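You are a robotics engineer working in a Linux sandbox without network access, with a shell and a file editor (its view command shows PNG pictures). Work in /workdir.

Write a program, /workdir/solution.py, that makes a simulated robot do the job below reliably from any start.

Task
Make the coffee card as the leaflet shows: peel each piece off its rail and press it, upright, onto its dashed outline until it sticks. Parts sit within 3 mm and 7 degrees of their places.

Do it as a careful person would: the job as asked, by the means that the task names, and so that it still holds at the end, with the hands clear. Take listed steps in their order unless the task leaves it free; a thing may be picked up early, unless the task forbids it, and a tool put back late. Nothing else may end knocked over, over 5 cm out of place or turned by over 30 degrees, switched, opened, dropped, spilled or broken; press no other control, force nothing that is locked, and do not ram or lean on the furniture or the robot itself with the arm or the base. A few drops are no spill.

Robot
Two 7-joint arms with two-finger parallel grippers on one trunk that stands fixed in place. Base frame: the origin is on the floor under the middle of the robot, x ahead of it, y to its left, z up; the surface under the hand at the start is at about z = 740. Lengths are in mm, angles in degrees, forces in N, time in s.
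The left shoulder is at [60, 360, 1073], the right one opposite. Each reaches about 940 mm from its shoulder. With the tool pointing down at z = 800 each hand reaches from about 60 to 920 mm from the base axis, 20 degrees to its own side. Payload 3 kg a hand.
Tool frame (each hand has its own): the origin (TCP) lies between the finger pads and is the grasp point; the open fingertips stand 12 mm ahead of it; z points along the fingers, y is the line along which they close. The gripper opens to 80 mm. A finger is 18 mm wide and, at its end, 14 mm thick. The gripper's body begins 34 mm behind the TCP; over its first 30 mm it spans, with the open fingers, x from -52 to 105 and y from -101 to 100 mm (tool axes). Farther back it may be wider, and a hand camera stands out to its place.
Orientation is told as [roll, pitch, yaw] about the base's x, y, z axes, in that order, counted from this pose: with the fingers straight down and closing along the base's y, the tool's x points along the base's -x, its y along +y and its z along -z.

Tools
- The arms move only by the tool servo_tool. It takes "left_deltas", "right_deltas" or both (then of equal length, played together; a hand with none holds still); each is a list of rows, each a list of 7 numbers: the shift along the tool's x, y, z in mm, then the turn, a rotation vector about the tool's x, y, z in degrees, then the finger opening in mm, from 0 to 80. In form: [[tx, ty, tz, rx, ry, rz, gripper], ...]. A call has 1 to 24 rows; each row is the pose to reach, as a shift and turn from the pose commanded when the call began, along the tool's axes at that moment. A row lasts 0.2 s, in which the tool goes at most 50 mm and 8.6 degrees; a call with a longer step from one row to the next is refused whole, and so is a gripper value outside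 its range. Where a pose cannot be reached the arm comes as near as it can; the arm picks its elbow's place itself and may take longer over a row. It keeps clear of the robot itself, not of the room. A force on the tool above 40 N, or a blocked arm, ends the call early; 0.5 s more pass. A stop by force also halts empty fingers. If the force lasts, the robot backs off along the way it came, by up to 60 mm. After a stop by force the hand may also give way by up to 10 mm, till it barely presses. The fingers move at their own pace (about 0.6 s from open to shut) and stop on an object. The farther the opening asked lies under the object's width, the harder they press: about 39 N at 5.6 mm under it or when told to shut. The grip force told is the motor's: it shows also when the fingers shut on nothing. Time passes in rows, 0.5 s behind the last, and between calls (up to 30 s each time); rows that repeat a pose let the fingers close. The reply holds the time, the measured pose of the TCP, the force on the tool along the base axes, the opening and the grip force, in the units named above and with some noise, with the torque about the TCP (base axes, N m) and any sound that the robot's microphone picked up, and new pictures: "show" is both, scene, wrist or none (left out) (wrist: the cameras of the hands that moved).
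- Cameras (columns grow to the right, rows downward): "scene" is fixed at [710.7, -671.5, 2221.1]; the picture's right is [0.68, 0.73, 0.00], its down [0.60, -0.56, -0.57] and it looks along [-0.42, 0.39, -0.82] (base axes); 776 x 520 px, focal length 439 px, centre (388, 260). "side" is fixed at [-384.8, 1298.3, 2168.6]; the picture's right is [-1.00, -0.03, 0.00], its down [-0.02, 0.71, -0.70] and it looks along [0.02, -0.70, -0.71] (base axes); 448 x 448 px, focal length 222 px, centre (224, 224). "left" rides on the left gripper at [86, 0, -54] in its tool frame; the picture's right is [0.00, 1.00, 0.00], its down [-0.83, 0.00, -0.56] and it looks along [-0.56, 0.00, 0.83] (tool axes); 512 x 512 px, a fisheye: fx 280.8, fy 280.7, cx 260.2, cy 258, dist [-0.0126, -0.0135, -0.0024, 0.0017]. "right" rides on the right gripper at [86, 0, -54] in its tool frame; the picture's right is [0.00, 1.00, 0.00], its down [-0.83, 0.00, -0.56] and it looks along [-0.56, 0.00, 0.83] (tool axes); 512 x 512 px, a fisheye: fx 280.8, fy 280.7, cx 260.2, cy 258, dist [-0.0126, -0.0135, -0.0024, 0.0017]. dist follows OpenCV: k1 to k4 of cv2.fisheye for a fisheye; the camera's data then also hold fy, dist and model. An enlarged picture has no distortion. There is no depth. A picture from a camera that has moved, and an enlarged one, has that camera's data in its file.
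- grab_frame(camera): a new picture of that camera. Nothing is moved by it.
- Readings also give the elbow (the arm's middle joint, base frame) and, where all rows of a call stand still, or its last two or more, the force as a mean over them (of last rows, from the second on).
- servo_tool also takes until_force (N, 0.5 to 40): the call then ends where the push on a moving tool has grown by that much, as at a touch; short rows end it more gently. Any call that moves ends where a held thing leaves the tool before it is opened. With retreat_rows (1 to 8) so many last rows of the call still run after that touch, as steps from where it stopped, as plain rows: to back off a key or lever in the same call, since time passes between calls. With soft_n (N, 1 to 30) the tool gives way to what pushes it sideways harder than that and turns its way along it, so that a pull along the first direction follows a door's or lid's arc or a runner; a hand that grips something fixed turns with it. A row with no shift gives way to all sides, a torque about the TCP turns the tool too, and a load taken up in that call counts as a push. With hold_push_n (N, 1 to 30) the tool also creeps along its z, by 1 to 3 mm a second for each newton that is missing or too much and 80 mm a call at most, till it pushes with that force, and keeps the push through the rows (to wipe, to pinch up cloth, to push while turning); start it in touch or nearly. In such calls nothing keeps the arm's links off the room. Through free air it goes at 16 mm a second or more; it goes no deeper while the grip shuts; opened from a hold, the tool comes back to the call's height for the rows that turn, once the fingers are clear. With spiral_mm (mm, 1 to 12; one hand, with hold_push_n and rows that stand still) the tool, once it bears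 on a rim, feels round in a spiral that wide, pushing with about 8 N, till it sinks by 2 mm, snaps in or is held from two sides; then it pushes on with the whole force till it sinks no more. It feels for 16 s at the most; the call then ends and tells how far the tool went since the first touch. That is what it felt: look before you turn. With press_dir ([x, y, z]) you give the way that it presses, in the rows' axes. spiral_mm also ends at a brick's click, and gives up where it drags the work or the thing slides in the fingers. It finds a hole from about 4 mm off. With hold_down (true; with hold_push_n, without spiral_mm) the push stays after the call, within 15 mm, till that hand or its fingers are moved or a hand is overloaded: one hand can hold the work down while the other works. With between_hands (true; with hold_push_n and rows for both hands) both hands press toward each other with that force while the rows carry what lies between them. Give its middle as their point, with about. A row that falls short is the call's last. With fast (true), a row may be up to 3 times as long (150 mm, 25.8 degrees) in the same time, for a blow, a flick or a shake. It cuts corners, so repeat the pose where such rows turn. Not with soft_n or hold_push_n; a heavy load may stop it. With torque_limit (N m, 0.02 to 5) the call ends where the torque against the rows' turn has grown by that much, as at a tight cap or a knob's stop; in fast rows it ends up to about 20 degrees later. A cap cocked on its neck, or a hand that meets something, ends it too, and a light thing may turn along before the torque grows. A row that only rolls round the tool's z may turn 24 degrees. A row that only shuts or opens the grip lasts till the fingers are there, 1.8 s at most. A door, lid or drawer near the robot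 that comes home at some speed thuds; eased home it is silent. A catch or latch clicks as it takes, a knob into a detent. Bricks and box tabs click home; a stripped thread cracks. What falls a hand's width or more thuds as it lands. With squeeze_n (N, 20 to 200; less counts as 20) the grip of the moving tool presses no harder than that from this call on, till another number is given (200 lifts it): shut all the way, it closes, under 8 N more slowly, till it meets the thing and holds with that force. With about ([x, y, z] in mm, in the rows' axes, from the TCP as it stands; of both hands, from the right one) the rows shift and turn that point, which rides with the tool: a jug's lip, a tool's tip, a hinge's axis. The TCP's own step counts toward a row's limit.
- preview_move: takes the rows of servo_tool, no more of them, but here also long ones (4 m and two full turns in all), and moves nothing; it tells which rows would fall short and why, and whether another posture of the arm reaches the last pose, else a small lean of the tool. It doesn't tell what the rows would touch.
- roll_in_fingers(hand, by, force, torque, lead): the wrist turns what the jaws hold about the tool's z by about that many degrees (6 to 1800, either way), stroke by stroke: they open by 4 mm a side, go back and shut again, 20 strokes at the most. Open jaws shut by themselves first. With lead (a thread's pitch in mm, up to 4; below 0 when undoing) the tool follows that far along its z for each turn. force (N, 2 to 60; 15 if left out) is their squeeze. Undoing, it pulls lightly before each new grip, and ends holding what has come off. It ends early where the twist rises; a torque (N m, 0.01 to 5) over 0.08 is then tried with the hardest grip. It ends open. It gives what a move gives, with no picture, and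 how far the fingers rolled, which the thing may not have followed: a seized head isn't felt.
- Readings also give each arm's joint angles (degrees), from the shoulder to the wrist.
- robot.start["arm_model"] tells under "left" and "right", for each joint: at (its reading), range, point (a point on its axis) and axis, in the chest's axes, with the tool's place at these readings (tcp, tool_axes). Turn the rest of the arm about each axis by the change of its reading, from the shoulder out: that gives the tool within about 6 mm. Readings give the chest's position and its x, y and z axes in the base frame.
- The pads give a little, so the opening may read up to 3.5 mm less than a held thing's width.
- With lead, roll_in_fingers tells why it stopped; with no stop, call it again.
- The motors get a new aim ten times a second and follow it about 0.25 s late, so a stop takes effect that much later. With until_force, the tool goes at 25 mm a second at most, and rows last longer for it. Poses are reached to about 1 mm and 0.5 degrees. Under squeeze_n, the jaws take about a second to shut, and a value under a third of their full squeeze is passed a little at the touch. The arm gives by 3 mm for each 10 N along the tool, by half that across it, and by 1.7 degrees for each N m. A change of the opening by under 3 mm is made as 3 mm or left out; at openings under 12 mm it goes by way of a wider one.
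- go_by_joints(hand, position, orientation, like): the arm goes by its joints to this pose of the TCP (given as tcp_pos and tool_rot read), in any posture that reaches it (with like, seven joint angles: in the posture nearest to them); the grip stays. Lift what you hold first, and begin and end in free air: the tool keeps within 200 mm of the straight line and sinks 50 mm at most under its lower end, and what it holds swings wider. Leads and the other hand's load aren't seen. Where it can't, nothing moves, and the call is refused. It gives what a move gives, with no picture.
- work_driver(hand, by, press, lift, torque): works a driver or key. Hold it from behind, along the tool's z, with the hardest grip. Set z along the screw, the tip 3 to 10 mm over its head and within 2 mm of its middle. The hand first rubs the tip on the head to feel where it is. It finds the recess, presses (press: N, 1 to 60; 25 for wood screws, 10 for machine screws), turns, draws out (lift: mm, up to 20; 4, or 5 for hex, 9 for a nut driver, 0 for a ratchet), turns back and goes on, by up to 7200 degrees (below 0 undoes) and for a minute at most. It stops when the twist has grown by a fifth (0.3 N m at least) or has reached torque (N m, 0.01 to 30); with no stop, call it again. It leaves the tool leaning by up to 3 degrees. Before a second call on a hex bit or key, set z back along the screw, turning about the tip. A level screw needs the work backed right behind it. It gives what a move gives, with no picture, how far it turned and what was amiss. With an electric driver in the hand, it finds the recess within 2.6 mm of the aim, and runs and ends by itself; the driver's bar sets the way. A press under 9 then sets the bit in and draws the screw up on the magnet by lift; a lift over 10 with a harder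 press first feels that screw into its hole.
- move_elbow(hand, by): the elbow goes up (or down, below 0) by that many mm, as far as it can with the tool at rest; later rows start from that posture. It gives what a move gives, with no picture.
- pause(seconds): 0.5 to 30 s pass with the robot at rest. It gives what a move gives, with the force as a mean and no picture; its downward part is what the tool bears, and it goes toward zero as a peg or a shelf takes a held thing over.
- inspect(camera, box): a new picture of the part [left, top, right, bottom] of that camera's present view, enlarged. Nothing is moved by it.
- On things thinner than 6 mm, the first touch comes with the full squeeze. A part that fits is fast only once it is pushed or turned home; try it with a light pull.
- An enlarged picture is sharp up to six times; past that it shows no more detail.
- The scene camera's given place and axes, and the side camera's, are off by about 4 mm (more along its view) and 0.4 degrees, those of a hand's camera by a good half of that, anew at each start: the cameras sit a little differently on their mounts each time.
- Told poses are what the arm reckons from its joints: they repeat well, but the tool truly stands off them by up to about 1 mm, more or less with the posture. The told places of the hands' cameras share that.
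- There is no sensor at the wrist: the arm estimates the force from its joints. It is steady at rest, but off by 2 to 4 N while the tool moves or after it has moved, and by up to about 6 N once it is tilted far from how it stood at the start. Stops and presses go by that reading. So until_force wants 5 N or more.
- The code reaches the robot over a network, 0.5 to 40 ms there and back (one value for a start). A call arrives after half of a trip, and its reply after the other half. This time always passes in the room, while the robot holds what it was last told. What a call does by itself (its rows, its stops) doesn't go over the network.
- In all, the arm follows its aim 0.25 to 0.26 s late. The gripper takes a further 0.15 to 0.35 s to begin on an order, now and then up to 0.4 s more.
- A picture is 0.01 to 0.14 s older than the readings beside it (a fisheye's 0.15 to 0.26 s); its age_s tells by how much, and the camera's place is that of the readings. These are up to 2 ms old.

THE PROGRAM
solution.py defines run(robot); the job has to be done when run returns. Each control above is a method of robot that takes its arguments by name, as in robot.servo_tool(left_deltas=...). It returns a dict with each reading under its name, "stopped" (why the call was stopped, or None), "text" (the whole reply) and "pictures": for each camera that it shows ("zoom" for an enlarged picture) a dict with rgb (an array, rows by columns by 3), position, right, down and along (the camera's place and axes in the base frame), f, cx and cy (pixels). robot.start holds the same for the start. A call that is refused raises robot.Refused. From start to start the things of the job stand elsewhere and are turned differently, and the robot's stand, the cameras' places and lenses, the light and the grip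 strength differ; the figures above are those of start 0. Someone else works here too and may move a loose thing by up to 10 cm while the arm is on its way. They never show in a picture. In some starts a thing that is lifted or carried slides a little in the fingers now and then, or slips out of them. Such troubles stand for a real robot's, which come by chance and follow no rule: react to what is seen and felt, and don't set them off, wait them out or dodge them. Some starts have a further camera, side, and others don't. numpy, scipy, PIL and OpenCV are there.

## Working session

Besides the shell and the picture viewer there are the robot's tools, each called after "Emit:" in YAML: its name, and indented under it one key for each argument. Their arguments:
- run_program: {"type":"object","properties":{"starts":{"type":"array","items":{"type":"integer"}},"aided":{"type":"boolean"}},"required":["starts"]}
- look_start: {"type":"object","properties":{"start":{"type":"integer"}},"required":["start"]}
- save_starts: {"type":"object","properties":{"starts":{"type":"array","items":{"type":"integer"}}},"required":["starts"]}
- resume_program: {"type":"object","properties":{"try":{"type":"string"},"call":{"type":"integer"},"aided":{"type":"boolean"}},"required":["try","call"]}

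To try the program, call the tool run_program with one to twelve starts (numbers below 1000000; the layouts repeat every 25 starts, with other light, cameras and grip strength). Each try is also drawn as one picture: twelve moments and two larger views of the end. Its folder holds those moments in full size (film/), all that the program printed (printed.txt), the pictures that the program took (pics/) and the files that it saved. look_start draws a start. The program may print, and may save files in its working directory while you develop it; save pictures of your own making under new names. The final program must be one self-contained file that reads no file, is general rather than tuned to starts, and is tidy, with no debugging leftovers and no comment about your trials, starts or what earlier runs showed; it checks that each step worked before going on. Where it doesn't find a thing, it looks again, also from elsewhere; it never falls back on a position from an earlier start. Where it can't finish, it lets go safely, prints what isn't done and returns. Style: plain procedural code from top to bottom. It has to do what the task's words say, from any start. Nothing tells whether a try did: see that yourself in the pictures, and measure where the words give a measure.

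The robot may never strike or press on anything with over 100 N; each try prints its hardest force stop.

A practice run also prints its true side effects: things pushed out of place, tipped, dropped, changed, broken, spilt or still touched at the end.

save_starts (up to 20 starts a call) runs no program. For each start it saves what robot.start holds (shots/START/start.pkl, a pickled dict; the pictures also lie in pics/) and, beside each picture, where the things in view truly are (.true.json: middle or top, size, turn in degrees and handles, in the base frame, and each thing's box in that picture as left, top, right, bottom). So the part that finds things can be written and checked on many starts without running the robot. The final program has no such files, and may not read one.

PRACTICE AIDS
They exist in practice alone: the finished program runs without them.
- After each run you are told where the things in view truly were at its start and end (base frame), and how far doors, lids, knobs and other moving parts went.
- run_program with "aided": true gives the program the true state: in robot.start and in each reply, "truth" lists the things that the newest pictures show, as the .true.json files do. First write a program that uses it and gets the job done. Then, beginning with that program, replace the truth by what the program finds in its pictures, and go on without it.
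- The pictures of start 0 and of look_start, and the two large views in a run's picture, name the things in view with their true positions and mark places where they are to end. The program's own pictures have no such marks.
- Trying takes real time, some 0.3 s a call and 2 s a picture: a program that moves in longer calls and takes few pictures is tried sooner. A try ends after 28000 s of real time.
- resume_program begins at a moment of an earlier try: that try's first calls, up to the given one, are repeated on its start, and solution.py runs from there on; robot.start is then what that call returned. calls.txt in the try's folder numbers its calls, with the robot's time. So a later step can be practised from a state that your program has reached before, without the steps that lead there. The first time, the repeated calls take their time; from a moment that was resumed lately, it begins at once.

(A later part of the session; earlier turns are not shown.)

```bash
cd /workdir && cat build.sh && wc -l src/*.py && cat src/head.py src/shapes.py src/geo.py
```

```text
cd /workdir
python3 - "$@" <<'PY'
import sys
parts=['head','shapes','geo','match','things','arms','job']
s='\n\n\n'.join(open(f'src/{p}.py').read().strip('\n') for p in parts)+'\n'
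open('main.py','w').write(s)
for x in sys.argv[1:]: s+=open(f'src/{x}.py').read()
open('solution.py','w').write(s)
PY
python3 -c "import solution"
  171 src/arms.py
   31 src/blowtail.py
   94 src/bondtail.py
   90 src/devtail.py
   18 src/droptail.py
    6 src/exp1.py
   36 src/exp2.py
    6 src/exp3.py
  156 src/exptail.py
   63 src/geo.py
    9 src/head.py
  333 src/job.py
   24 src/lifttail.py
  132 src/loop.py
  118 src/match.py
  298 src/rig.py
   19 src/setup.py
  100 src/shapes.py
  125 src/things.py
 1829 total
"""Makes the coffee card: peels every piece off its rail and presses it onto its dashed outline."""
from types import SimpleNamespace

import cv2
import numpy as np
from scipy.ndimage import map_coordinates
from scipy.optimize import minimize
from scipy.spatial.transform import Rotation

# ---------------------------------------------------------------- the pieces, in mm, anticlockwise

def ellipse(u, v, a, b):
    return [(u + a * np.cos(t), v + b * np.sin(t)) for t in np.linspace(0, 2 * np.pi, 49)]


def rectangle(a, b):
    return [(-a, -b), (a, -b), (a, b), (-a, b), (-a, -b)]


def mirrored(half):
    return half + [(-u, v) for u, v in half[::-1]]


CUP = [(-13, -14), (10.4, -14), (12, -13.6), (13.1, -12.4), (13.5, -10.6), (13.1, -8.2), (13.6, -6), (15.3, -3.3),
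       (16.2, 1.1), (16, 4), (15.1, 6.3), (14.1, 7.5), (11.5, 9.4), (9.7, 12), (6.8, 13.2), (1.9, 13.9), (-3.8, 14),
       (-9, 13.5), (-13, 12.3), (-14.2, 10.5), (-11.9, -2.7), (-12.2, -5.5), (-13.6, -7.4), (-15.6, -8.9),
       (-16.2, -11.3), (-15.2, -13.2), (-13, -14)]
HANDLE = [(6.6, -5.7), (8.5, -5.9), (10.5, -5.2), (12.3, -3.2), (13.5, -0.8), (13.9, 1.8), (13.2, 4.7), (11.9, 6.1),
          (10.4, 6.5), (8.6, 6)]
SAUCER = [(-13.8, -9.3), (-14.8, -11), (-13.8, -12.5), (11.1, -12.5), (12.1, -11), (11.1, -9.3), (-13.8, -9.3)]
CUP_PRINT = [(line, inset, 1, 1) for line, inset in (
    (ellipse(-1.75, 10.5, 11.05, 2.25), 0), ([(-12.7, 10.3), (-9.3, -9.3)], 0), ([(5.8, -9.3), (9.2, 10.3)], 0),
    (SAUCER, 0), (HANDLE, -1.1), (HANDLE, 1.1))]
STEAM = [(-2.5, -14.8), (2.5, -14.9), (3.9, -14.3), (5.7, -12.7), (7.2, -10.7), (7.8, -8.6), (7.6, -6.6), (6.1, -3.2),
         (5.6, -0.8), (5.8, 1.4), (6.9, 4.2), (6.9, 5.8), (6.3, 6.9), (3.4, 9.6), (2.6, 10.9), (1.6, 13.6), (0, 14.8),
         (-1.6, 14.8), (-3.3, 13.6), (-6, 8.3), (-7.3, 5), (-7.7, 1.1), (-7, -1.5), (-4.9, -5.6), (-4.4, -7),
         (-4.2, -9.2), (-4.7, -12.2), (-4.1, -13.8), (-2.5, -14.8)]
STEAM_PRINT = [(line, inset, 1, 1) for inset in (-0.87, 0.87) for line in (
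    [(-0.8, 12), (-3.5, 7), (-4.7, 4), (-5, 1.5), (-4.2, -1), (-1.5, -5), (-0.4, -7.3), (-0.3, -9), (-1.8, -12)],
    [(4.2, 5), (2.4, 3.3), (1.3, 1), (1.2, -0.8), (2, -2.8), (4.2, -5.8), (4.9, -8), (4.4, -10), (2.2, -12)])]
HEART = mirrored([(0, -6.1), (0.5, -5.9), (1.6, -4.2), (5, -1), (6.2, 0.6), (6.7, 2.4), (6.4, 3.8), (5.5, 5), (4, 6),
                  (2.5, 6.1), (1.1, 5.6), (0, 4.7)])
BANNER = mirrored([(0, -8), (30, -8), (26, 0), (30, 8), (0, 8)])


def kind(outline, thickness, tint=None, plain=(), across=(0, 100), marks=(), ink=1, symmetric=False):
    """tint: log of red and blue over green, found at the plain spots; across: the cost of a grip along v and along u."""
    outline = np.array(outline, float)
    return SimpleNamespace(outline=outline, half=np.abs(outline).max(0), thickness=thickness, tint=tint,
                           plain=np.array(plain, float), across=across, marks=marks, ink=ink,
                           swing=90 if symmetric else 180)


def cup_kind(tint):
    return kind(CUP, 3, tint, [(-8, -6), (4, -6), (-9, 6), (6, 6), (-2, 6.5)], marks=CUP_PRINT)


def panel_kind(tint):
    return kind(rectangle(84, 28), 2, tint, [(u, v) for u in range(-80, 81, 10) for v in (-25, 24)], (0,))


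KINDS = {
    "card": kind(rectangle(89, 63.5), 1, ink=-1),
    "white panel": panel_kind((0.05, -0.06)),
    "tan panel": panel_kind((0.17, -0.27)),
    "yellow cup": cup_kind((0.25, -1.22)),
    "teal cup": cup_kind((-0.86, -0.11)),
    "red cup": cup_kind((1.1, -0.12)),
    "banner": kind(BANNER, 3, (0.45, 0.04), [(u, v) for u in (-20, 0, 20) for v in (-5.5, 5.5)], symmetric=True),
    "oval": kind(ellipse(0, 0, 25, 13), 3, (0.44, -0.28), ellipse(0, 0, 21, 10), symmetric=True),
    "steam": kind(STEAM, 3, (0.08, -0.13), [(0, 7), (1, 9), (-1.5, 3), (-1.5, -1), (2, -7)], (100, 0), STEAM_PRINT),
    "heart": kind(HEART, 3, (0.1, -0.07), [(0, 0), (-3, 2.5), (3, 2.5)], (0, 4)),
}

# The leaflet's order: each piece, what it goes on, and the middle of its dashed outline there.
LEAFLET = [
    ("white panel", "card", 0, -30.5), ("tan panel", "card", 0, 30.5),
    ("yellow cup", "white panel", 64.7, 5.5), ("teal cup", "white panel", 27.8, 5.5),
    ("red cup", "white panel", -65.1, 5.5),
    ("banner", "tan panel", -19.7, 11.5), ("oval", "white panel", -18.4, 5.5),
    ("steam", "tan panel", -66.6, -8.6), ("steam", "tan panel", 26.6, -8.6), ("steam", "tan panel", 63.6, -8.6),
    ("heart", "red cup", -1.8, -0.5), ("heart", "teal cup", -1.8, -0.5), ("heart", "yellow cup", -1.8, -0.5),
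]
DASH_INSET = 0.8
TABLE_TOP = 740.0
BOARD = np.array([640.0, 280.0])
BOARD_HEIGHT = 11.0
RAIL_HEIGHT = 8.0
RAIL_WIDTH = 7.0

# The robot. PAD is the outline of an open finger's pad as its camera sees it: ahead, sideways and above the TCP.
PAD = np.array([(7.6, 47.9, 5.6), (-9.6, 47.9, 5.6), (-9.7, 49.2, 5.6), (-7.1, 50.3, -11.4), (-6.4, 39.9, -11.9),
                (-2.5, 40.3, -12.9), (0.6, 41.5, -12.9), (2.5, 40.3, -12.9), (5.9, 40.5, -12.9), (9.4, 40.6, -10.4),
                (9.7, 40.6, -6.9), (7.1, 41, -2.9), (9.9, 40.6, -2.4), (7.2, 39.5, 5.6), (7.6, 47.9, 5.6)])
SIDES = {"left": 1, "right": -1}
POINTING_DOWN = np.diag([-1.0, 1.0, -1.0])
CAMERA_AXES = ("right", "down", "along")
TIP = 12.4
TIP_WIDTH = 17.0
REACH = 803.0
WRIST = 170.0

HOVER = 25.0
GRIP_FORCE = 12.0
PRESS_FORCE = 9.0
DAB_LIFT = 2.2
LIGHT_DABS = (-0.4, 0.0, 0.4, 0.8, 1.2, 1.6)
FIRM_DABS = (2.0, 2.5, 3.2, 4.4, 6.0, 7.5, 9.0, 10.5)
FAIR_FIT, GOOD_FIT, SURE_FIT = 0.28, 0.45, 0.68
# ---------------------------------------------------------------- geometry
# A pose is [x, y, z, turn] of a level face; u runs to its right and v to its top.

def turned(points, degrees):
    c, s = np.cos(np.radians(degrees)), np.sin(np.radians(degrees))
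    return np.asarray(points, float) @ np.array([[c, s], [-s, c]])


def wrapped(degrees):
    return (degrees + 180.0) % 360.0 - 180.0


def on_face(pose, points):
    """Points (u, v) of a face, in the frame that its pose is given in."""
    flat = turned(points, pose[3]) + pose[:2]
    return np.concatenate([flat, np.full(flat.shape[:-1] + (1,), pose[2])], -1)


def compose(pose, offset):
    return np.r_[on_face(pose, offset[:2]) + [0, 0, offset[2]], wrapped(pose[3] + offset[3])]


def relative(pose, other):
    return np.r_[turned(other[:2] - pose[:2], -pose[3]), other[2] - pose[2], wrapped(other[3] - pose[3])]


def inverse(offset):
    return relative(offset, np.zeros(4))


def close_to(pose, other, distance, angle):
    return np.linalg.norm((pose - other)[:2]) < distance and abs(wrapped(pose[3] - other[3])) < angle


def sampled(line, inset=0.0):
    """Points half a millimetre apart along a polyline, and the normals to its right."""
    line = np.asarray(line, float).reshape(-1, 2)
    run = np.r_[0, np.cumsum(np.hypot(*np.diff(line, axis=0).T))]
    def at(s):
        return np.c_[np.interp(s, run, line[:, 0]), np.interp(s, run, line[:, 1])]
    s = np.arange(0.25, run[-1], 0.5)
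    normals = turned(at(s + 0.4) - at(s - 0.4), -90)
    normals /= np.linalg.norm(normals, axis=1, keepdims=True)
    return at(s) - inset * normals, normals


def project(picture, points):
    rays = np.asarray(points, float) - picture["position"]
    x, y, z = (rays @ np.asarray(picture[axis]) for axis in ("right", "down", "along"))
    if picture.get("model") == "fisheye":
        radius = np.maximum(np.hypot(x, y), 1e-9)
        angle = np.arctan2(radius, z)
        gain = angle * np.polyval([*picture["dist"][::-1], 1.0], angle ** 2) / radius
    else:
        gain = 1.0 / np.maximum(z, 1e-6)
    return np.stack([picture["cx"] + picture["f"] * x * gain,
                     picture["cy"] + picture.get("fy", picture["f"]) * y * gain], -1)


def seen_at(eye, points, height):
    """Where the sight lines from the eye through the points cross a level plane."""
    rays = points - eye
    return eye[:2] + rays[..., :2] * ((height - eye[2]) / rays[..., 2:])
```

```bash
cd /workdir && cat src/match.py src/things.py
```

```text
# ---------------------------------------------------------------- matching edges and dashed lines
# A model is a set of points (u, v, height), each with its normal and two weights: for an edge between
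# two colours, and for a drawn line (1 if dark, -1 if light).

def in_sight(picture, points):
    """False for points that the fingers, or the piece in them, hide."""
    clear = np.ones(points.shape[:-1], bool)
    for pose, low, high in picture.get("blind", ()):
        spot = turned(seen_at(picture["position"], points, pose[2]) - pose[:2], -pose[3])
        clear &= ((spot < low) | (spot > high)).any(-1)
    return clear


def colours_at(pictures, points):
    """The colours of a grid of points, each from the first picture that shows it, and which are shown."""
    colours = np.zeros(points.shape, np.float32)
    shown = np.zeros(points.shape[:-1], bool)
    for picture in pictures:
        pixels = project(picture, points).astype(np.float32)
        fresh = ((pixels > 1) & (pixels < np.array(picture["rgb"].shape[1::-1]) - 2)).all(-1)
        fresh &= in_sight(picture, points) & ~shown
        smooth = cv2.GaussianBlur(picture["rgb"].astype(np.float32), (0, 0), 0.6)
        colours[fresh] = cv2.remap(smooth, pixels, None, cv2.INTER_CUBIC)[fresh].clip(0)
        shown |= fresh
    return colours, shown


def top_view(pictures, pose, half, scale):
    """The pictures laid out flat on a face, at scale pixels a millimetre and half pixels to each side."""
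    u, v = np.meshgrid(*(np.arange(-h, h + 1) / scale for h in half))
    return colours_at(pictures, on_face(pose, np.stack([u, v], -1)))


def edge_field(view, covered, scale):
    """Edges and dark lines as doubled-angle vectors, the contrast around them, and where both hold."""
    width = max(0.3 * scale, 0.7)
    smooth = cv2.GaussianBlur(np.log(view + 30), (0, 0), width)
    du, dv = (cv2.Sobel(smooth, cv2.CV_32F, *order) * (scale / 8) for order in ((1, 0), (0, 1)))
    uu, uv, vv = (cv2.Sobel(smooth.sum(2), cv2.CV_32F, *order) * (scale ** 2 / 20)
                  for order in ((2, 0), (1, 1), (0, 2)))
    slope = np.sqrt((du * du + dv * dv).sum(2)) + 1e-6
    field = np.dstack([(du * du - dv * dv).sum(2) / slope, (2 * du * dv).sum(2) / slope, uu - vv, 2 * uv])
    known = cv2.erode(covered.astype(np.uint8), np.ones((3, 3), np.uint8), iterations=int(3 * width) + 2)
    field *= known[..., None]
    energy = cv2.GaussianBlur((field ** 2).sum(2), (0, 0), 1.5 * width)
    grain = 2 * np.median(energy[known > 0]) if known.any() else 0.0
    return field, np.sqrt(energy + np.float32(grain + 1e-4))[..., None], known[..., None].astype(np.float32)


def values_at(image, pixels):
    return np.stack([map_coordinates(image[..., i], pixels.T[::-1], order=1) for i in range(image.shape[2])], -1)


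def spread(limit, step):
    """Evenly spaced values such that all between -limit and limit lie within half a step of one."""
    count = max(int(np.ceil(2 * limit / step)), 1)
    return (np.arange(count) - (count - 1) / 2) * 2 * limit / count


def match(pictures, model_at, guess, reach, swing, depth, count=1):
    """Fits model_at(pose, eye) to pictures from one eye, within reach (mm), swing (degrees) and depth (mm) of the guess.

    Gives the best few fits as (score, pose); a score near 1 means that all visible edges agree.
    """
    eye = np.asarray(pictures[0]["position"])

    def laid(model, offset):
        points = on_face(compose(guess, offset), model[:, :2]) + model[:, :3] * [0, 0, 1]
        spots = turned(seen_at(eye, points, guess[2]) - guess[:2], -guess[3])
        angle = 2 * (np.arctan2(model[:, 4], model[:, 3]) + np.radians(offset[3]))
        direction = np.c_[np.cos(angle), np.sin(angle)]
        return spots, np.c_[direction * model[:, 5:6], direction * model[:, 6:]]

    def placed(u, v, rise, turn):
        """The offset from the guess of a model that is seen at (u, v) and lies rise higher on that sight line."""
        to_eye = relative(guess, np.r_[eye, 0])[:3] - [u, v, 0]
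        return np.r_[np.array([u, v, 0]) + to_eye / to_eye[2] * np.clip(rise, -1.4 * depth, 1.4 * depth), turn]

    def agreement(field, model, values):
        spots, wanted = laid(model, placed(*values))
        return (values_at(field, spots * scale + half) * wanted).sum(1)

    model = model_at(guess, eye)
    size = np.abs(model[:, :2]).max()
    rise_step, turn_step = 1.4 * (eye[2] - guess[2]) / size, min(5.0, np.degrees(1.4 / size))
    trials = [(rise, turn) for rise in spread(depth, rise_step) for turn in spread(swing, turn_step)]
    layouts = [laid(model, placed(0, 0, *trial)) for trial in trials]
    span = np.ceil(2 * np.max([np.abs(spots).max(0) for spots, _ in layouts], 0)).astype(int) + 4
    slack = np.ceil(2 * np.broadcast_to(reach, 2)).astype(int)
    fine = int(np.clip(450 // (span + slack).max(), 1, 4))
    scale, half = 2 * fine, (span + slack) * fine
    field, contrast, known = edge_field(*top_view(pictures, guess, half, scale), scale)
    level, sharp = field / contrast, field / np.sqrt(contrast)
    rough = np.ascontiguousarray(cv2.GaussianBlur(level, (0, 0), 0.3 * scale)[::fine, ::fine])

    best = np.full(2 * slack[::-1] + 1, -np.inf, np.float32)
    best_trial = np.zeros(best.shape, int)
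    for index, (spots, wanted) in enumerate(layouts):
        template = np.zeros((*(2 * span[::-1] + 1), 4), np.float32)
        np.add.at(template, tuple((np.rint(2 * spots).astype(int) + span).T[::-1]), wanted)
        votes = cv2.matchTemplate(rough, template, cv2.TM_CCORR)
        best_trial[votes > best] = index
        best = np.maximum(best, votes)

    fits = []
    units = np.array([0.4, 0.4, min(rise_step, depth) / 3, turn_step / 3])
    options = dict(initial_simplex=np.eye(5)[:, 1:], xatol=0.05, fatol=0.1)
    for _ in range(count):
        row, column = np.unravel_index(best.argmax(), best.shape)
        values = np.array([(column - slack[0]) / 2, (row - slack[1]) / 2, *trials[best_trial[row, column]]])
        cv2.circle(best, (int(column), int(row)), int(min(20, slack.max() // 2)), -1e9, -1)
        model = model_at(compose(guess, placed(*values)), eye)
        values += units * minimize(lambda k: -agreement(sharp, model, values + k * units).sum(), np.zeros(4),
                                   method="Nelder-Mead", options=options).x
        visible = values_at(known, laid(model, placed(*values))[0] * scale + half).sum()
        score = np.minimum(agreement(level, model, values), 1).sum() / max(visible, min(0.6 * len(model), 250))
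        fits.append((score, compose(guess, placed(*values))))
    return sorted(fits, key=lambda fit: -fit[0])
# ---------------------------------------------------------------- finding the pieces

def new_piece(name, parent=None, slot=(0, 0)):
    """slot: where it belongs on its parent; offset: where it was last seen there, once it is laid down."""
    piece = SimpleNamespace(name=name, kind=KINDS[name], parent=parent, children=[], offset=None, stuck=False,
                            slot=np.array([*slot, KINDS[name].thickness, 0.0]))
    if parent:
        parent.children.append(piece)
    return piece


def pose_on_card(job, piece):
    """Where the card, or a piece on it, is expected; for a piece not yet laid down, its outline."""
    if piece.parent is None:
        return np.array([job.card_pose[0], job.card_pose[1], job.mat + piece.kind.thickness, job.card_pose[3]])
    return compose(pose_on_card(job, piece.parent), piece.slot if piece.offset is None else piece.offset)


def over_card(job, pose):
    return (np.abs(relative(job.card_pose, pose)[:2]) < job.card.kind.half + 5).all()


def width_of(piece, yaw):
    return 2 * piece.kind.half[1 if yaw % 180 == 0 else 0]


def floor_under(job, pose, points):
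    """The height of the topmost of mat, card and stuck pieces under any of these points of a face."""
    tops = [job.mat]
    for piece in [job.card] + [piece for piece in job.pieces if piece.stuck]:
        top = pose_on_card(job, piece)
        if (np.abs(on_face(relative(top, pose), points)[:, :2]) < piece.kind.half).all(1).any():
            tops.append(top[2])
    return max(tops)


def finger_floors(job, grasp, width):
    """The heights of what lies under the two fingertips when they are open for a piece of that width."""
    steps = np.linspace(-TIP_WIDTH / 2, TIP_WIDTH / 2, 7)
    tip = np.array([(x, y + (width + TIP_WIDTH) / 2) for x in steps for y in steps])
    return np.array([floor_under(job, grasp, tip * [1, side]) for side in (1, -1)])


def hemmed_in(job, piece, pose, yaw):
    """Whether a stuck neighbour keeps a fingertip from getting down beside a piece that lies on the card."""
    return over_card(job, pose) and (finger_floors(job, pose + [0, 0, 0, yaw], width_of(piece, yaw)).max()
                                     > floor_under(job, pose, sampled(piece.kind.outline, 2.0)[0]) + 1.5)


def strokes(line, inset=0.0, edge=1, ink=0):
    points, normals = sampled(line, inset)
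    return np.c_[points, np.zeros(len(points)), normals, np.tile([edge, ink], (len(points), 1))]


def model_of(piece, pose, eye, leave_out=None):
    """A piece's edges as the eye sees them, with its print, its free outlines and the pieces on it."""
    rim = strokes(piece.kind.outline)
    facing = ((relative(pose, np.r_[eye, 0])[:2] - rim[:, :2]) * rim[:, 3:5]).sum(1) > 0.25 * (eye[2] - pose[2])
    parts = [rim, rim[facing] - [0, 0, piece.kind.thickness, 0, 0, 0, 0]]
    parts += [strokes(*mark) for mark in piece.kind.marks]
    for child in piece.children:
        if child is leave_out:
            continue
        if child.stuck:
            offset, part = child.offset, model_of(child, compose(pose, child.offset), eye, leave_out)
        else:
            offset, part = child.slot * [1, 1, 0, 1], strokes(child.kind.outline, DASH_INSET, 0, piece.kind.ink)
        parts.append(np.c_[on_face(offset, part[:, :2]) + part[:, :3] * [0, 0, 1],
                           turned(part[:, 3:5], offset[3]), part[:, 5:]])
    return np.vstack(parts)


def looks_like(pictures, piece, pose):
    """Whether the face has the piece's colour and stands out, which a mere dashed outline doesn't."""
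    around = sampled(piece.kind.outline, -2.0)[0]
    shades = []
    for points in (piece.kind.plain, around):
        colours, shown = colours_at(pictures, on_face(pose, points)[None])
        if not shown.any():
            return False
        shades.append(np.log(colours[shown] + 20))
    face, tint = np.median(shades[0], 0), piece.kind.tint
    return (np.linalg.norm(face[[0, 2]] - face[1] - tint) < max(0.4, 0.55 * np.hypot(*tint))
            and np.percentile(np.linalg.norm(shades[1] - face, axis=1), 70) > 0.25)


def fit(pictures, piece, guess, reach, swing, depth=0.0, count=1, leave_out=None):
    """The best fits of a piece near the guess as (score, pose); with depth, its apparent size sets its height."""
    return match(pictures, lambda pose, eye: model_of(piece, pose, eye, leave_out), guess, reach, swing, depth, count)


def find(pictures, piece, guess, reach, swing, depth=0.0, count=1, least=GOOD_FIT):
    """The poses of the fits that are good in shape and colour, the best first."""
    return [pose for score, pose in fit(pictures, piece, guess, reach, swing, depth, count)
            if score > least and looks_like(pictures, piece, pose)]


def track(picture, piece, guess, swing, least, leave_out=None):
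    """The pose of a partly hidden piece, or None. Farther from the guess it has to fit clearly better."""
    near_score, near = fit([picture], piece, guess, 2.5, swing, leave_out=leave_out)[0]
    far_score, far = fit([picture], piece, guess, 12, swing, count=3, leave_out=leave_out)[0]
    if far_score > max(near_score + 0.1, GOOD_FIT):
        return far
    return near if near_score > least else None


def brought_to(picture, pose, height):
    """A fitted pose, slid along its sight line to a height that is known better."""
    return np.r_[seen_at(picture["position"], pose[:3], height), height, pose[3]]


def find_board(picture, height):
    """The pose of the green board in a wide picture, and whether all of it is in view."""
    under = np.array([*picture["position"][:2], height, 0.0])
    view, shown = top_view([picture], under, (300, 300), 0.5)
    red, green, blue = np.log(view + 20).transpose(2, 0, 1)
    mask = shown & (green - red > 0.17) & (green > blue - 0.05)
    mask = cv2.morphologyEx(mask.astype(np.uint8), cv2.MORPH_OPEN, np.ones((3, 3), np.uint8))
    blobs = cv2.findContours(mask, cv2.RETR_EXTERNAL, cv2.CHAIN_APPROX_SIMPLE)[0]
    if not blobs or max(map(cv2.contourArea, blobs)) < 2000:
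        return None, False
    middle, size, angle = cv2.minAreaRect(max(blobs, key=cv2.contourArea))
    angle += 90 * (size[0] < size[1])
    pose = compose(under, np.array([2 * (middle[0] - 300), 2 * (middle[1] - 300), 0, angle % 180 - 180]))
    return pose, np.abs(2 * np.sort(size)[::-1] - BOARD).max() < 40
```

```bash
cd /workdir && cat src/arms.py src/job.py
```

```text
# ---------------------------------------------------------------- the arms
# A hand's pose is the point between its fingertips and its yaw. Lean tips the hand away from its camera;
# roll lifts one fingertip above the other.

def tool_axes(angles):
    return Rotation.from_euler("xyz", angles, degrees=True).as_matrix() @ POINTING_DOWN


def tool(job, hand):
    return np.array(job.reading[hand + "_tcp_pos"], float), tool_axes(job.reading[hand + "_tool_rot"])


def tips_of(position, axes):
    return np.r_[position + TIP * axes[:, 2], np.degrees(np.arctan2(-axes[0, 1], axes[1, 1]))]


def hand_pose(job, hand):
    return tips_of(*tool(job, hand))


def raised(pose, by):
    return pose + [0, 0, by, 0]


def at_height(pose, height):
    return raised(pose, height - pose[2])


def sag(lean, width=TIP_WIDTH):
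    """How far the middle of a leaning fingertip stays above a support of that width."""
    return width / 2 * np.sin(np.radians(lean))


def play(job, hand, rows, **options):
    """Runs rows of six numbers; False if the call was stopped."""
    rows = [[*map(float, row), float(job.opening[hand])] for row in rows]
    job.reading = job.robot.servo_tool(**{hand + "_deltas": rows}, **options)
    return not job.reading["stopped"]


def move(job, hand, pose, step=40.0, rest=1, **options):
    """Goes straight to a pose and stays there for some rows; False if it was stopped or fell short."""
    position, axes = job.aim[hand]
    goal = tool_axes([job.roll[hand], -job.lean[hand], pose[3]])
    way = pose[:3] - TIP * goal[:, 2] - position
    turn = Rotation.from_matrix(axes.T @ goal).as_rotvec(degrees=True)
    count = min(int(max(np.linalg.norm(way) / step, np.linalg.norm(turn) / 8)) + 1, 24 - rest)
    rows = [np.r_[axes.T @ way, turn] * min(k / count, 1) for k in range(1, count + rest + 1)]
    through = play(job, hand, rows, **options)

    # Rows count from the pose last commanded: keep track of it, and let the readings draw out what drifts.
    gone = tool(job, hand)[0] - position
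    part = 1.0 if through else np.clip(gone @ way / (way @ way + 1e-9), 0, 1)
    miss = gone - part * way
    if np.linalg.norm(miss[:2]) > 5 + abs(miss[2]) / 3:
        job.aim[hand] = tool(job, hand)
        return False
    job.aim[hand] = (position + part * way + 0.25 * miss * (np.linalg.norm(miss) < 2.5),
                     axes @ Rotation.from_rotvec(part * turn, degrees=True).as_matrix())
    return through


def move_to_height(job, hand, height, **options):
    """Goes straight up or down."""
    return move(job, hand, at_height(tips_of(*job.aim[hand]), height), **options)


def touch_down(job, hand, height):
    """Goes down gently to that height or until something is touched; True if it touched."""
    return not move_to_height(job, hand, height, step=1.2, rest=0, until_force=5.5)


def set_fingers(job, hand, opening):
    job.opening[hand] = min(opening, 80.0)
    play(job, hand, np.zeros((2, 6)))


def lift_clear(job, hand):
    """Rises straight up to where the fingertips pass over everything on the board."""
    if hand_pose(job, hand)[2] < job.mat + HOVER - 5:
        move_to_height(job, hand, job.mat + HOVER + 5, step=10.0)


def park(job, hand):
    if hand not in job.parked:
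        lift_clear(job, hand)
        job.lean[hand] = 0.0
        move(job, hand, np.array([*job.shoulder[hand][:2] + [400, 120 * SIDES[hand]], job.mat + 250, 0]))
        job.parked.add(hand)


def travel(job, hand, pose, lean, step=40.0):
    """Takes a hand to a pose above the board, with the other hand out of the way."""
    for other in SIDES.keys() - {hand}:
        park(job, other)
    job.parked.discard(hand)
    lift_clear(job, hand)
    job.lean[hand], job.mat = lean, job.mat_felt[hand]
    for _ in range(3):
        if move(job, hand, pose, step, rest=3) and np.linalg.norm((hand_pose(job, hand) - pose)[:3]) < 2:
            return True
        job.aim[hand] = tool(job, hand)
        if job.reading["stopped"]:
            break
    return False


def ways_to_hold(job, poses, across=(0, 0)):
    """The ways for one hand to have a piece at all these poses, as (cost, hand, yaw to the piece, lean)."""
    for hand, side in SIDES.items():
        for grip_cost, yaws in zip(across, ((0, 180), (90, -90))):
            for yaw in yaws:
                twist = max(abs(wrapped(pose[3] + yaw + 45 * side)) for pose in poses)
                for lean in (0, 5, 10, 15):
                    back = WRIST * np.sin(np.radians(lean))
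                    spare = REACH - max(
                        np.linalg.norm(pose[:2] - turned([back, 0], pose[3] + yaw) - job.shoulder[hand][:2])
                        for pose in poses)
                    cost = grip_cost + lean + max(twist - 60, 0) / 3 + max(12 - spare, 0) - spare / 100
                    if spare > 0:
                        yield cost, hand, yaw, lean


# ---------------------------------------------------------------- the hand cameras

def pad_model(eye):
    parts = []
    for outline in (PAD, PAD * [1, -1, 1]):
        for start, end in zip(outline[:-1], outline[1:]):
            along = np.diff(seen_at(eye, np.array([start, end]), 0.0), axis=0)[0]
            count = int(2 * np.linalg.norm(along))
            parts.append(np.c_[np.linspace(start, end, count, endpoint=False),
                               np.tile([*turned(along, 90), 1, 0], (count, 1))])
    return np.vstack(parts)


def calibrate(job, hand):
    """Works out where the hand's camera truly sits, from where it sees the pads of the open fingers."""
    picture = job.robot.grab_frame(camera=hand)["pictures"][hand]
    position, axes = tool(job, hand)
    mount = dict(picture, position=axes.T @ (picture["position"] - position),
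                 **{axis: axes.T @ picture[axis] for axis in CAMERA_AXES})
    level = dict(mount, **{key: POINTING_DOWN @ mount[key] for key in ("position", *CAMERA_AXES)})
    score, pads = match([level], lambda pose, eye: pad_model(eye), np.zeros(4), 10, 0, 10)[0]
    job.mount[hand], job.mount_error[hand] = mount, POINTING_DOWN @ pads[:3]
    return score > GOOD_FIT


def take_picture(job, hand, points=None):
    """A picture from the hand's camera, enlarged around the points if there are any."""
    position, axes = tool(job, hand)
    error = axes @ job.mount_error[hand]
    if points is None:
        picture = job.robot.grab_frame(camera=hand)["pictures"][hand]
    else:
        mount = job.mount[hand]
        pixels = project(dict(mount, position=position + axes @ mount["position"] - error,
                              **{axis: axes @ mount[axis] for axis in CAMERA_AXES}), points)
        size = min(mount["rgb"].shape[:2])
        low, high = pixels.min(0).clip(0, size), pixels.max(0).clip(0, size)
        half = max((high - low).max() / 2, size / 12)
        middle = ((low + high) / 2).clip(half, size - half)
        box = [int(edge) for edge in (*middle - half, *middle + half)]
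        picture = job.robot.inspect(camera=hand, box=box)["pictures"]["zoom"]
    tips, gap = hand_pose(job, hand), job.reading[hand + "_finger_gap"] / 2 + 2
    blind = [(tips, (-13, gap), (1e4, 1e4)), (tips, (-13, -1e4), (1e4, -gap)), (tips, (100, -1e4), (1e4, 1e4))]
    return dict(picture, position=picture["position"] - error, blind=blind)


def corners(pose, half):
    return on_face(pose, rectangle(*half))
# ---------------------------------------------------------------- the job

def overlook(job, hand):
    """Brings the hand's camera high over the board, trying from several places. False if the board isn't seen."""
    for elsewhere in ([0, 0], [0, 200], [0, -200], [-100, 0]):
        middle = job.board[:2] + elsewhere
        for _ in range(2):
            travel(job, hand, np.array([min(middle[0], 750) - 20, middle[1], job.mat + 310, 0]), 0.0)
            board, whole = find_board(take_picture(job, hand), job.mat)
            if board is None:
                break
            if whole and np.linalg.norm(board[:2] - middle) < 70:
                job.board = board
                return True
            middle = board[:2]
    return False


def survey(job, hand):
    """Looks over the whole board for the card and for every piece that isn't stuck on yet. False without the card."""
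    if not overlook(job, hand):
        return False
    pictures = [take_picture(job, hand, corners(compose(job.board, np.r_[BOARD * [u, v], 0, 0]), BOARD / [5.6, 3.6]))
                for u in (0, -1 / 3, 1 / 3) for v in (-1 / 4, 1 / 4)]
    for reach, swing, least in ((40, 3, SURE_FIT), (110, 15, GOOD_FIT)):
        score, card = fit(pictures, job.card, raised(job.board, 1), reach, swing, depth=6, count=2)[0]
        if score > least:
            job.card_pose = brought_to(pictures[0], card, job.mat + 1)
            names = {piece.name for piece in job.pieces if not piece.stuck}
            job.loose = {name: find_loose(job, pictures, name) for name in names}
            return True
    return False


def find_loose(job, pictures, name):
    """The poses of the loose pieces of one kind: upright as on their rails or, failing that, turned any way."""
    same = [piece for piece in job.pieces if piece.name == name]
    taken = [pose_on_card(job, piece) for piece in same if piece.stuck]
    piece, poses = same[-1], []
    guess = raised(job.board, RAIL_HEIGHT + piece.kind.thickness)
    for swing, depth, least in ((3, 2.5, SURE_FIT), (20, 8, SURE_FIT), (piece.kind.swing, 8, GOOD_FIT)):
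        if len(taken + poses) < len(same):
            for pose in find(pictures, piece, guess, BOARD / 2, swing, depth, len(same) + 6, least):
                pose = brought_to(pictures[0], pose, guess[2])
                if all(np.linalg.norm((pose - other)[:2]) > 12 for other in taken + poses):
                    poses.append(pose)
    return poses[:len(same) - len(taken)]


def choose(job, piece, failed):
    """Which loose piece to take for this outline, and by which hand, yaw and lean.

    One astray on the card comes first, then a grip with room for the fingers; grips that keep failing give way.
    """
    place, ways = pose_on_card(job, piece), []
    for index, pose in enumerate(job.loose.get(piece.name, ())):
        for cost, hand, yaw, lean in ways_to_hold(job, [pose, place], piece.kind.across):
            misses = sum((yaw - other) % 180 == 0 for _, other in failed) // 2, failed.count((hand, yaw)) // 3
            ways.append((not over_card(job, pose), hemmed_in(job, piece, pose, yaw), misses, cost,
                         index, hand, yaw, lean))
    return min(ways)[4:] if ways else None


def holding(job, hand, width):
    return abs(job.reading[hand + "_finger_gap"] - width + 0.5) < 2.5 and job.reading[hand + "_grip_force"] > 5


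def hover(job, hand, pose, yaw, lean, width):
    """Brings the open fingers over a piece, ready to take it."""
    job.opening[hand] = width + 6
    return travel(job, hand, at_height(pose + [0, 0, 0, yaw], job.mat + RAIL_HEIGHT + HOVER), lean)


def pick_up(job, piece, pose, hand, yaw, width):
    """Pinches the piece by its edges and peels it off. Gives its pose relative to the hand, or None."""
    thickness, grasp, lean = piece.kind.thickness, np.array([0, 0, 0, yaw]), job.lean[hand]
    picture = take_picture(job, hand, corners(pose, piece.kind.half + 15))
    fits = find([picture], piece, at_height(pose, job.mat + 5 + thickness), 14, 8, depth=6)
    if not fits:
        return None
    on_rail = fits[0][2] - thickness - job.mat > RAIL_HEIGHT / 2 and not over_card(job, fits[0])
    pose = brought_to(picture, fits[0], job.mat + (RAIL_HEIGHT if on_rail else 3) + thickness)

    # For a piece that lies half on another one the hand rolls, so that the upper fingertip doesn't drag that one.
    floors = finger_floors(job, compose(pose, grasp), width)
    job.roll[hand] = np.degrees(1.5 * (floors[0] - floors[1]) / (width + 14))

    # The fingertips feel for what the piece lies on; where they straddle its rail, they find the mat.
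    move(job, hand, raised(compose(pose, grasp), 10), step=12.0, rest=0)
    move_to_height(job, hand, pose[2] + 2 + sag(lean), step=5.0, rest=0, until_force=8)
    if not touch_down(job, hand, job.mat - 6):
        return None
    touch = hand_pose(job, hand)[2]
    if on_rail and touch - sag(lean) > job.mat + RAIL_HEIGHT / 2:
        bottom = touch - sag(lean, RAIL_WIDTH)
    else:
        bottom = touch - sag(lean) + RAIL_HEIGHT * on_rail
    if on_rail and abs(bottom - RAIL_HEIGHT - job.mat) < 1.8:
        job.mat = job.mat_felt[hand] = bottom - RAIL_HEIGHT
    pose = brought_to(picture, fits[0], bottom + thickness)

    move(job, hand, at_height(compose(pose, grasp), max(bottom - 0.5, touch + 0.2)), step=4.0, rest=0)
    set_fingers(job, hand, width + 2)
    set_fingers(job, hand, width - 2)
    while 1.5 < job.reading[hand + "_grip_force"] < GRIP_FORCE and job.opening[hand] > width - 7:
        set_fingers(job, hand, job.opening[hand] - 3)
    held = relative(hand_pose(job, hand), pose)
    if not holding(job, hand, width):
        return None
    move_to_height(job, hand, bottom + 4, step=1.5, rest=0)
    move_to_height(job, hand, job.mat + RAIL_HEIGHT + HOVER, step=8.0, rest=0)
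    return held if holding(job, hand, width) else None


def picture_of_outline(job, hand, piece, pose):
    """A picture of the piece at that pose and of the parent around its outline."""
    limit = piece.parent.kind.half + 8
    around = (piece.slot[:2] + np.array(rectangle(*piece.kind.half + 45))).clip(-limit, limit)
    return take_picture(job, hand, np.vstack([on_face(pose_on_card(job, piece.parent), around),
                                              corners(pose, piece.kind.half + 6)]))


def find_parent(job, picture, piece, leave_out=None):
    """Finds what the piece goes on, and with it where the card lies now. False if it isn't seen."""
    guess = pose_on_card(job, piece.parent)
    parent = track(picture, piece.parent, guess, 3, GOOD_FIT, leave_out)
    if parent is not None:
        job.card_pose = compose(parent, relative(guess, job.card_pose))
    return parent is not None


def find_held(job, picture, piece, hand, held):
    """The piece's pose relative to the hand, as it may have slid. Marks what the piece hides in the picture."""
    tips = hand_pose(job, hand)
    pose = track(picture, piece, compose(tips, held), 12, FAIR_FIT)
    held = held if pose is None else relative(tips, pose)
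    picture["blind"].append((raised(compose(tips, held), -1.5), -piece.kind.half - 3, piece.kind.half + 3))
    return held


def release_pose(job, piece, held, hand):
    """Where the hand has the piece right over its outline, with neither it nor the fingertips quite touching."""
    pose = compose(pose_on_card(job, piece), inverse(held))
    floor = finger_floors(job, pose, job.reading[hand + "_finger_gap"] + 1).max()
    return at_height(pose, max(pose[2], floor + sag(job.lean[hand])) + 0.6)


def line_up(job, piece, held, hand, width):
    """Carries the piece low to its outline and looks at both; for a card that has moved it looks from higher up.

    Gives the piece's pose relative to the hand, or None if it slipped out or was put back for want of the outline.
    """
    origin = hand_pose(job, hand)
    for height in (HOVER, HOVER + 15, 5 * HOVER, HOVER):
        above = raised(release_pose(job, piece, held, hand), height)
        if piece.parent is job.card:
            # A panel hides much of the card; from over the card's middle, both of its long edges show.
            above[:2] += job.card_pose[:2] - pose_on_card(job, piece)[:2]
        travel(job, hand, above, job.lean[hand], step=25.0)
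        if not holding(job, hand, width):
            return None
        if height < 2 * HOVER:
            picture = picture_of_outline(job, hand, piece, compose(hand_pose(job, hand), held))
            held = find_held(job, picture, piece, hand, held)
            if find_parent(job, picture, piece):
                return held
        else:
            picture = take_picture(job, hand)
            find_held(job, picture, piece, hand, held)
            score, card = fit([picture], job.card, pose_on_card(job, job.card), 120, 15, count=5)[0]
            job.card_pose = card if score > GOOD_FIT else job.card_pose
    travel(job, hand, origin, job.lean[hand], step=25.0)
    touch_down(job, hand, job.mat + RAIL_HEIGHT / 2)
    return None


def lay_down(job, piece, held, hand, width):
    """Lowers the piece, makes sure that it hasn't slid in the fingers, and sets it on its outline."""
    move(job, hand, raised(release_pose(job, piece, held, hand), 14), step=8.0, rest=0)
    for _ in range(3):
        move(job, hand, raised(release_pose(job, piece, held, hand), 3.5), step=4.0, rest=2)
        if not holding(job, hand, width):
            return False
        picture = take_picture(job, hand, corners(compose(hand_pose(job, hand), held), piece.kind.half + 12))
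        now = find_held(job, picture, piece, hand, held)
        if close_to(now, held, 1.2, 3):
            break
        held = now
    move(job, hand, release_pose(job, piece, held, hand), step=1.2, rest=0, until_force=5.5)
    return True


def transfer(job, piece, pose, hand, yaw, width):
    """Takes the piece from where it lies to its outline. The fingers end open and clear, whatever happens."""
    held = pick_up(job, piece, pose, hand, yaw, width)
    job.roll[hand] = 0.0
    if held is not None:
        held = line_up(job, piece, held, hand, width)
    laid = held is not None and lay_down(job, piece, held, hand, width)
    set_fingers(job, hand, width + 6)
    move_to_height(job, hand, job.mat + RAIL_HEIGHT + HOVER, step=8.0, rest=2)
    return laid


def slide(job, piece, pose, hand, yaw, width):
    """Slides a panel that lies hemmed in on the card to its outline, with both fingertips on its face."""
    set_fingers(job, hand, width - 36)
    move(job, hand, pose + [0, 0, 5, yaw], step=8.0, rest=0)
    touched = touch_down(job, hand, pose[2] - 3)
    if touched:
        height = hand_pose(job, hand)[2] - 1
        move_to_height(job, hand, height)
        move(job, hand, at_height(pose_on_card(job, piece) + [0, 0, 0, yaw], height), step=0.8, rest=2)
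        move_to_height(job, hand, height + 6, step=2.0, rest=0)
    job.opening[hand] = width + 6
    move_to_height(job, hand, job.mat + RAIL_HEIGHT + HOVER, step=8.0, rest=2)
    return touched


def check_place(job, piece, hand):
    """Measures how the piece lies on its parent, from a second place if need be. False if either isn't seen."""
    piece.offset = None
    for _ in range(2):
        picture = picture_of_outline(job, hand, piece, pose_on_card(job, piece))
        if find_parent(job, picture, piece, leave_out=piece):
            for pose in find([picture], piece, pose_on_card(job, piece), 10, 15):
                piece.offset = relative(pose_on_card(job, piece.parent), pose)
                return True
        job.opening[hand] = 80.0
        move(job, hand, compose(hand_pose(job, hand), np.array([0, 0, 15, 0])), step=10.0, rest=3)
    return False


def dab(job, hand, spot, depths):
    """Dabs one spot ever deeper. Gives the height at which it bears a firm press, or None if it doesn't come to one."""
    move(job, hand, raised(spot, 10), step=20.0, rest=0)
    move(job, hand, raised(spot, DAB_LIFT), step=4.0, rest=3)
    idle, height = job.reading[hand + "_ft_force"][2], None

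    # A yielding arm slides outward under load; aiming a little inward keeps the fingertips on the spot.
    inward = job.shoulder[hand][:2] - spot[:2]
    inward *= 0.29 / np.linalg.norm(inward)
    for depth in depths:
        row = np.r_[job.aim[hand][1].T @ [*max(depth, 0) * inward, -DAB_LIFT - depth], 0, 0, 0]
        play(job, hand, [row] * 4)
        if job.reading[hand + "_ft_force"][2] - idle > PRESS_FORCE:
            height = hand_pose(job, hand)[2]
        play(job, hand, [-row] * 2)
        if height is not None:
            break
    move_to_height(job, hand, spot[2] + 10, step=5.0, rest=0)
    return height


def press(job, piece, hand, yaw):
    """Presses the piece on with the low edge of the shut fingertips, a long one at three spots. True if it was felt.

    Glue takes best under a light touch and a firm one may shear it, so light dabs come first and last.
    """
    pose, pressed = pose_on_card(job, piece), True
    set_fingers(job, hand, 0.0)
    for u in (-45, 45, 0) if piece.kind.half[0] > 60 else (0,):
        spot = compose(pose, np.r_[turned([TIP_WIDTH / 2, 0], yaw) + [u, 0], 0, 0])
        ways = [way for way in ways_to_hold(job, [spot]) if way[1:3] == (hand, yaw) and way[3] > 0]
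        job.lean[hand] = min(ways, default=[15])[-1]
        spot = compose(spot, np.array([0, 0, sag(job.lean[hand]), yaw]))
        height = dab(job, hand, spot, LIGHT_DABS + FIRM_DABS)
        pressed = pressed and height is not None and height > spot[2] - 1.8
    if pressed:
        dab(job, hand, at_height(spot, height), LIGHT_DABS)
    job.opening[hand] = min(2 * piece.kind.half.max() + 10, 80.0)
    move(job, hand, compose(pose, np.array([0, 0, HOVER, yaw])), step=20.0, rest=3)
    return pressed


def add_piece(job, piece):
    """Gets one piece onto its outline and sticks it on; where a step fails, looks over the board and tries anew."""
    hand, yaw, lies_off, failed = "left", 0, False, []
    for attempt in range(10):
        way, seen = choose(job, piece, failed), False
        if way:
            index, hand, yaw, lean = way
            pose, width = job.loose[piece.name].pop(index), width_of(piece, yaw)
            there = not lies_off and close_to(pose, pose_on_card(job, piece), 8, 10)
            bring = slide if lies_off and piece.parent is job.card and hemmed_in(job, piece, pose, yaw) else transfer
            seen = (hover(job, hand, pose, yaw, lean, width)
                    and (there or bring(job, piece, pose, hand, yaw, width)) and check_place(job, piece, hand))
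        lies_off = seen and not close_to(piece.offset, piece.slot, min(1.9 + 0.2 * attempt, 2.7), 4 + 0.25 * attempt)
        if lies_off:
            job.loose[piece.name].append(pose_on_card(job, piece))
        elif seen and press(job, piece, hand, yaw) and check_place(job, piece, hand):
            piece.stuck = True
            return True
        else:
            failed.append((hand, yaw))
            survey(job, hand)
        piece.offset = None
    return False


def run(robot):
    start = robot.start
    card = new_piece("card")
    pieces = []
    for name, onto, u, v in LEAFLET:
        pieces.append(new_piece(name, next(piece for piece in [card, *pieces] if piece.name == onto), (u, v)))
    shoulder = {hand: np.array(start["chest position"])
                + np.array(start["arm_model"][hand]["point"][0]) @ np.array(start["chest axes"]) for hand in SIDES}
    between_hands = (np.array(start["left_tcp_pos"]) + start["right_tcp_pos"]) / 2
    job = SimpleNamespace(robot=robot, reading=start, shoulder=shoulder, card=card, pieces=pieces, card_pose=None,
                          loose={}, mat=TABLE_TOP + BOARD_HEIGHT, board=between_hands + [150, 0, 0], parked=set(),
                          opening=dict.fromkeys(SIDES, 80.0), lean=dict.fromkeys(SIDES, 0.0),
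                          roll=dict.fromkeys(SIDES, 0.0), mount={}, mount_error={})
    job.aim = {hand: tool(job, hand) for hand in SIDES}
    job.mat_felt = dict.fromkeys(SIDES, job.mat)
    try:
        for hand in SIDES:
            if not calibrate(job, hand):
                park(job, hand)
                calibrate(job, hand)
        if survey(job, "left") or survey(job, "right"):
            for piece in pieces:
                if not add_piece(job, piece):
                    break
    except robot.Refused as refusal:
        print("The robot refused a move:", refusal)
    for hand in SIDES:
        park(job, hand)
    for piece in pieces:
        if not piece.stuck:
            print(f"Not done: the {piece.name} isn't stuck on the {piece.parent.name}.")
        elif not close_to(piece.offset, piece.slot, 3, 7):
            print(f"Not done: the {piece.name} sticks off its outline.")
```

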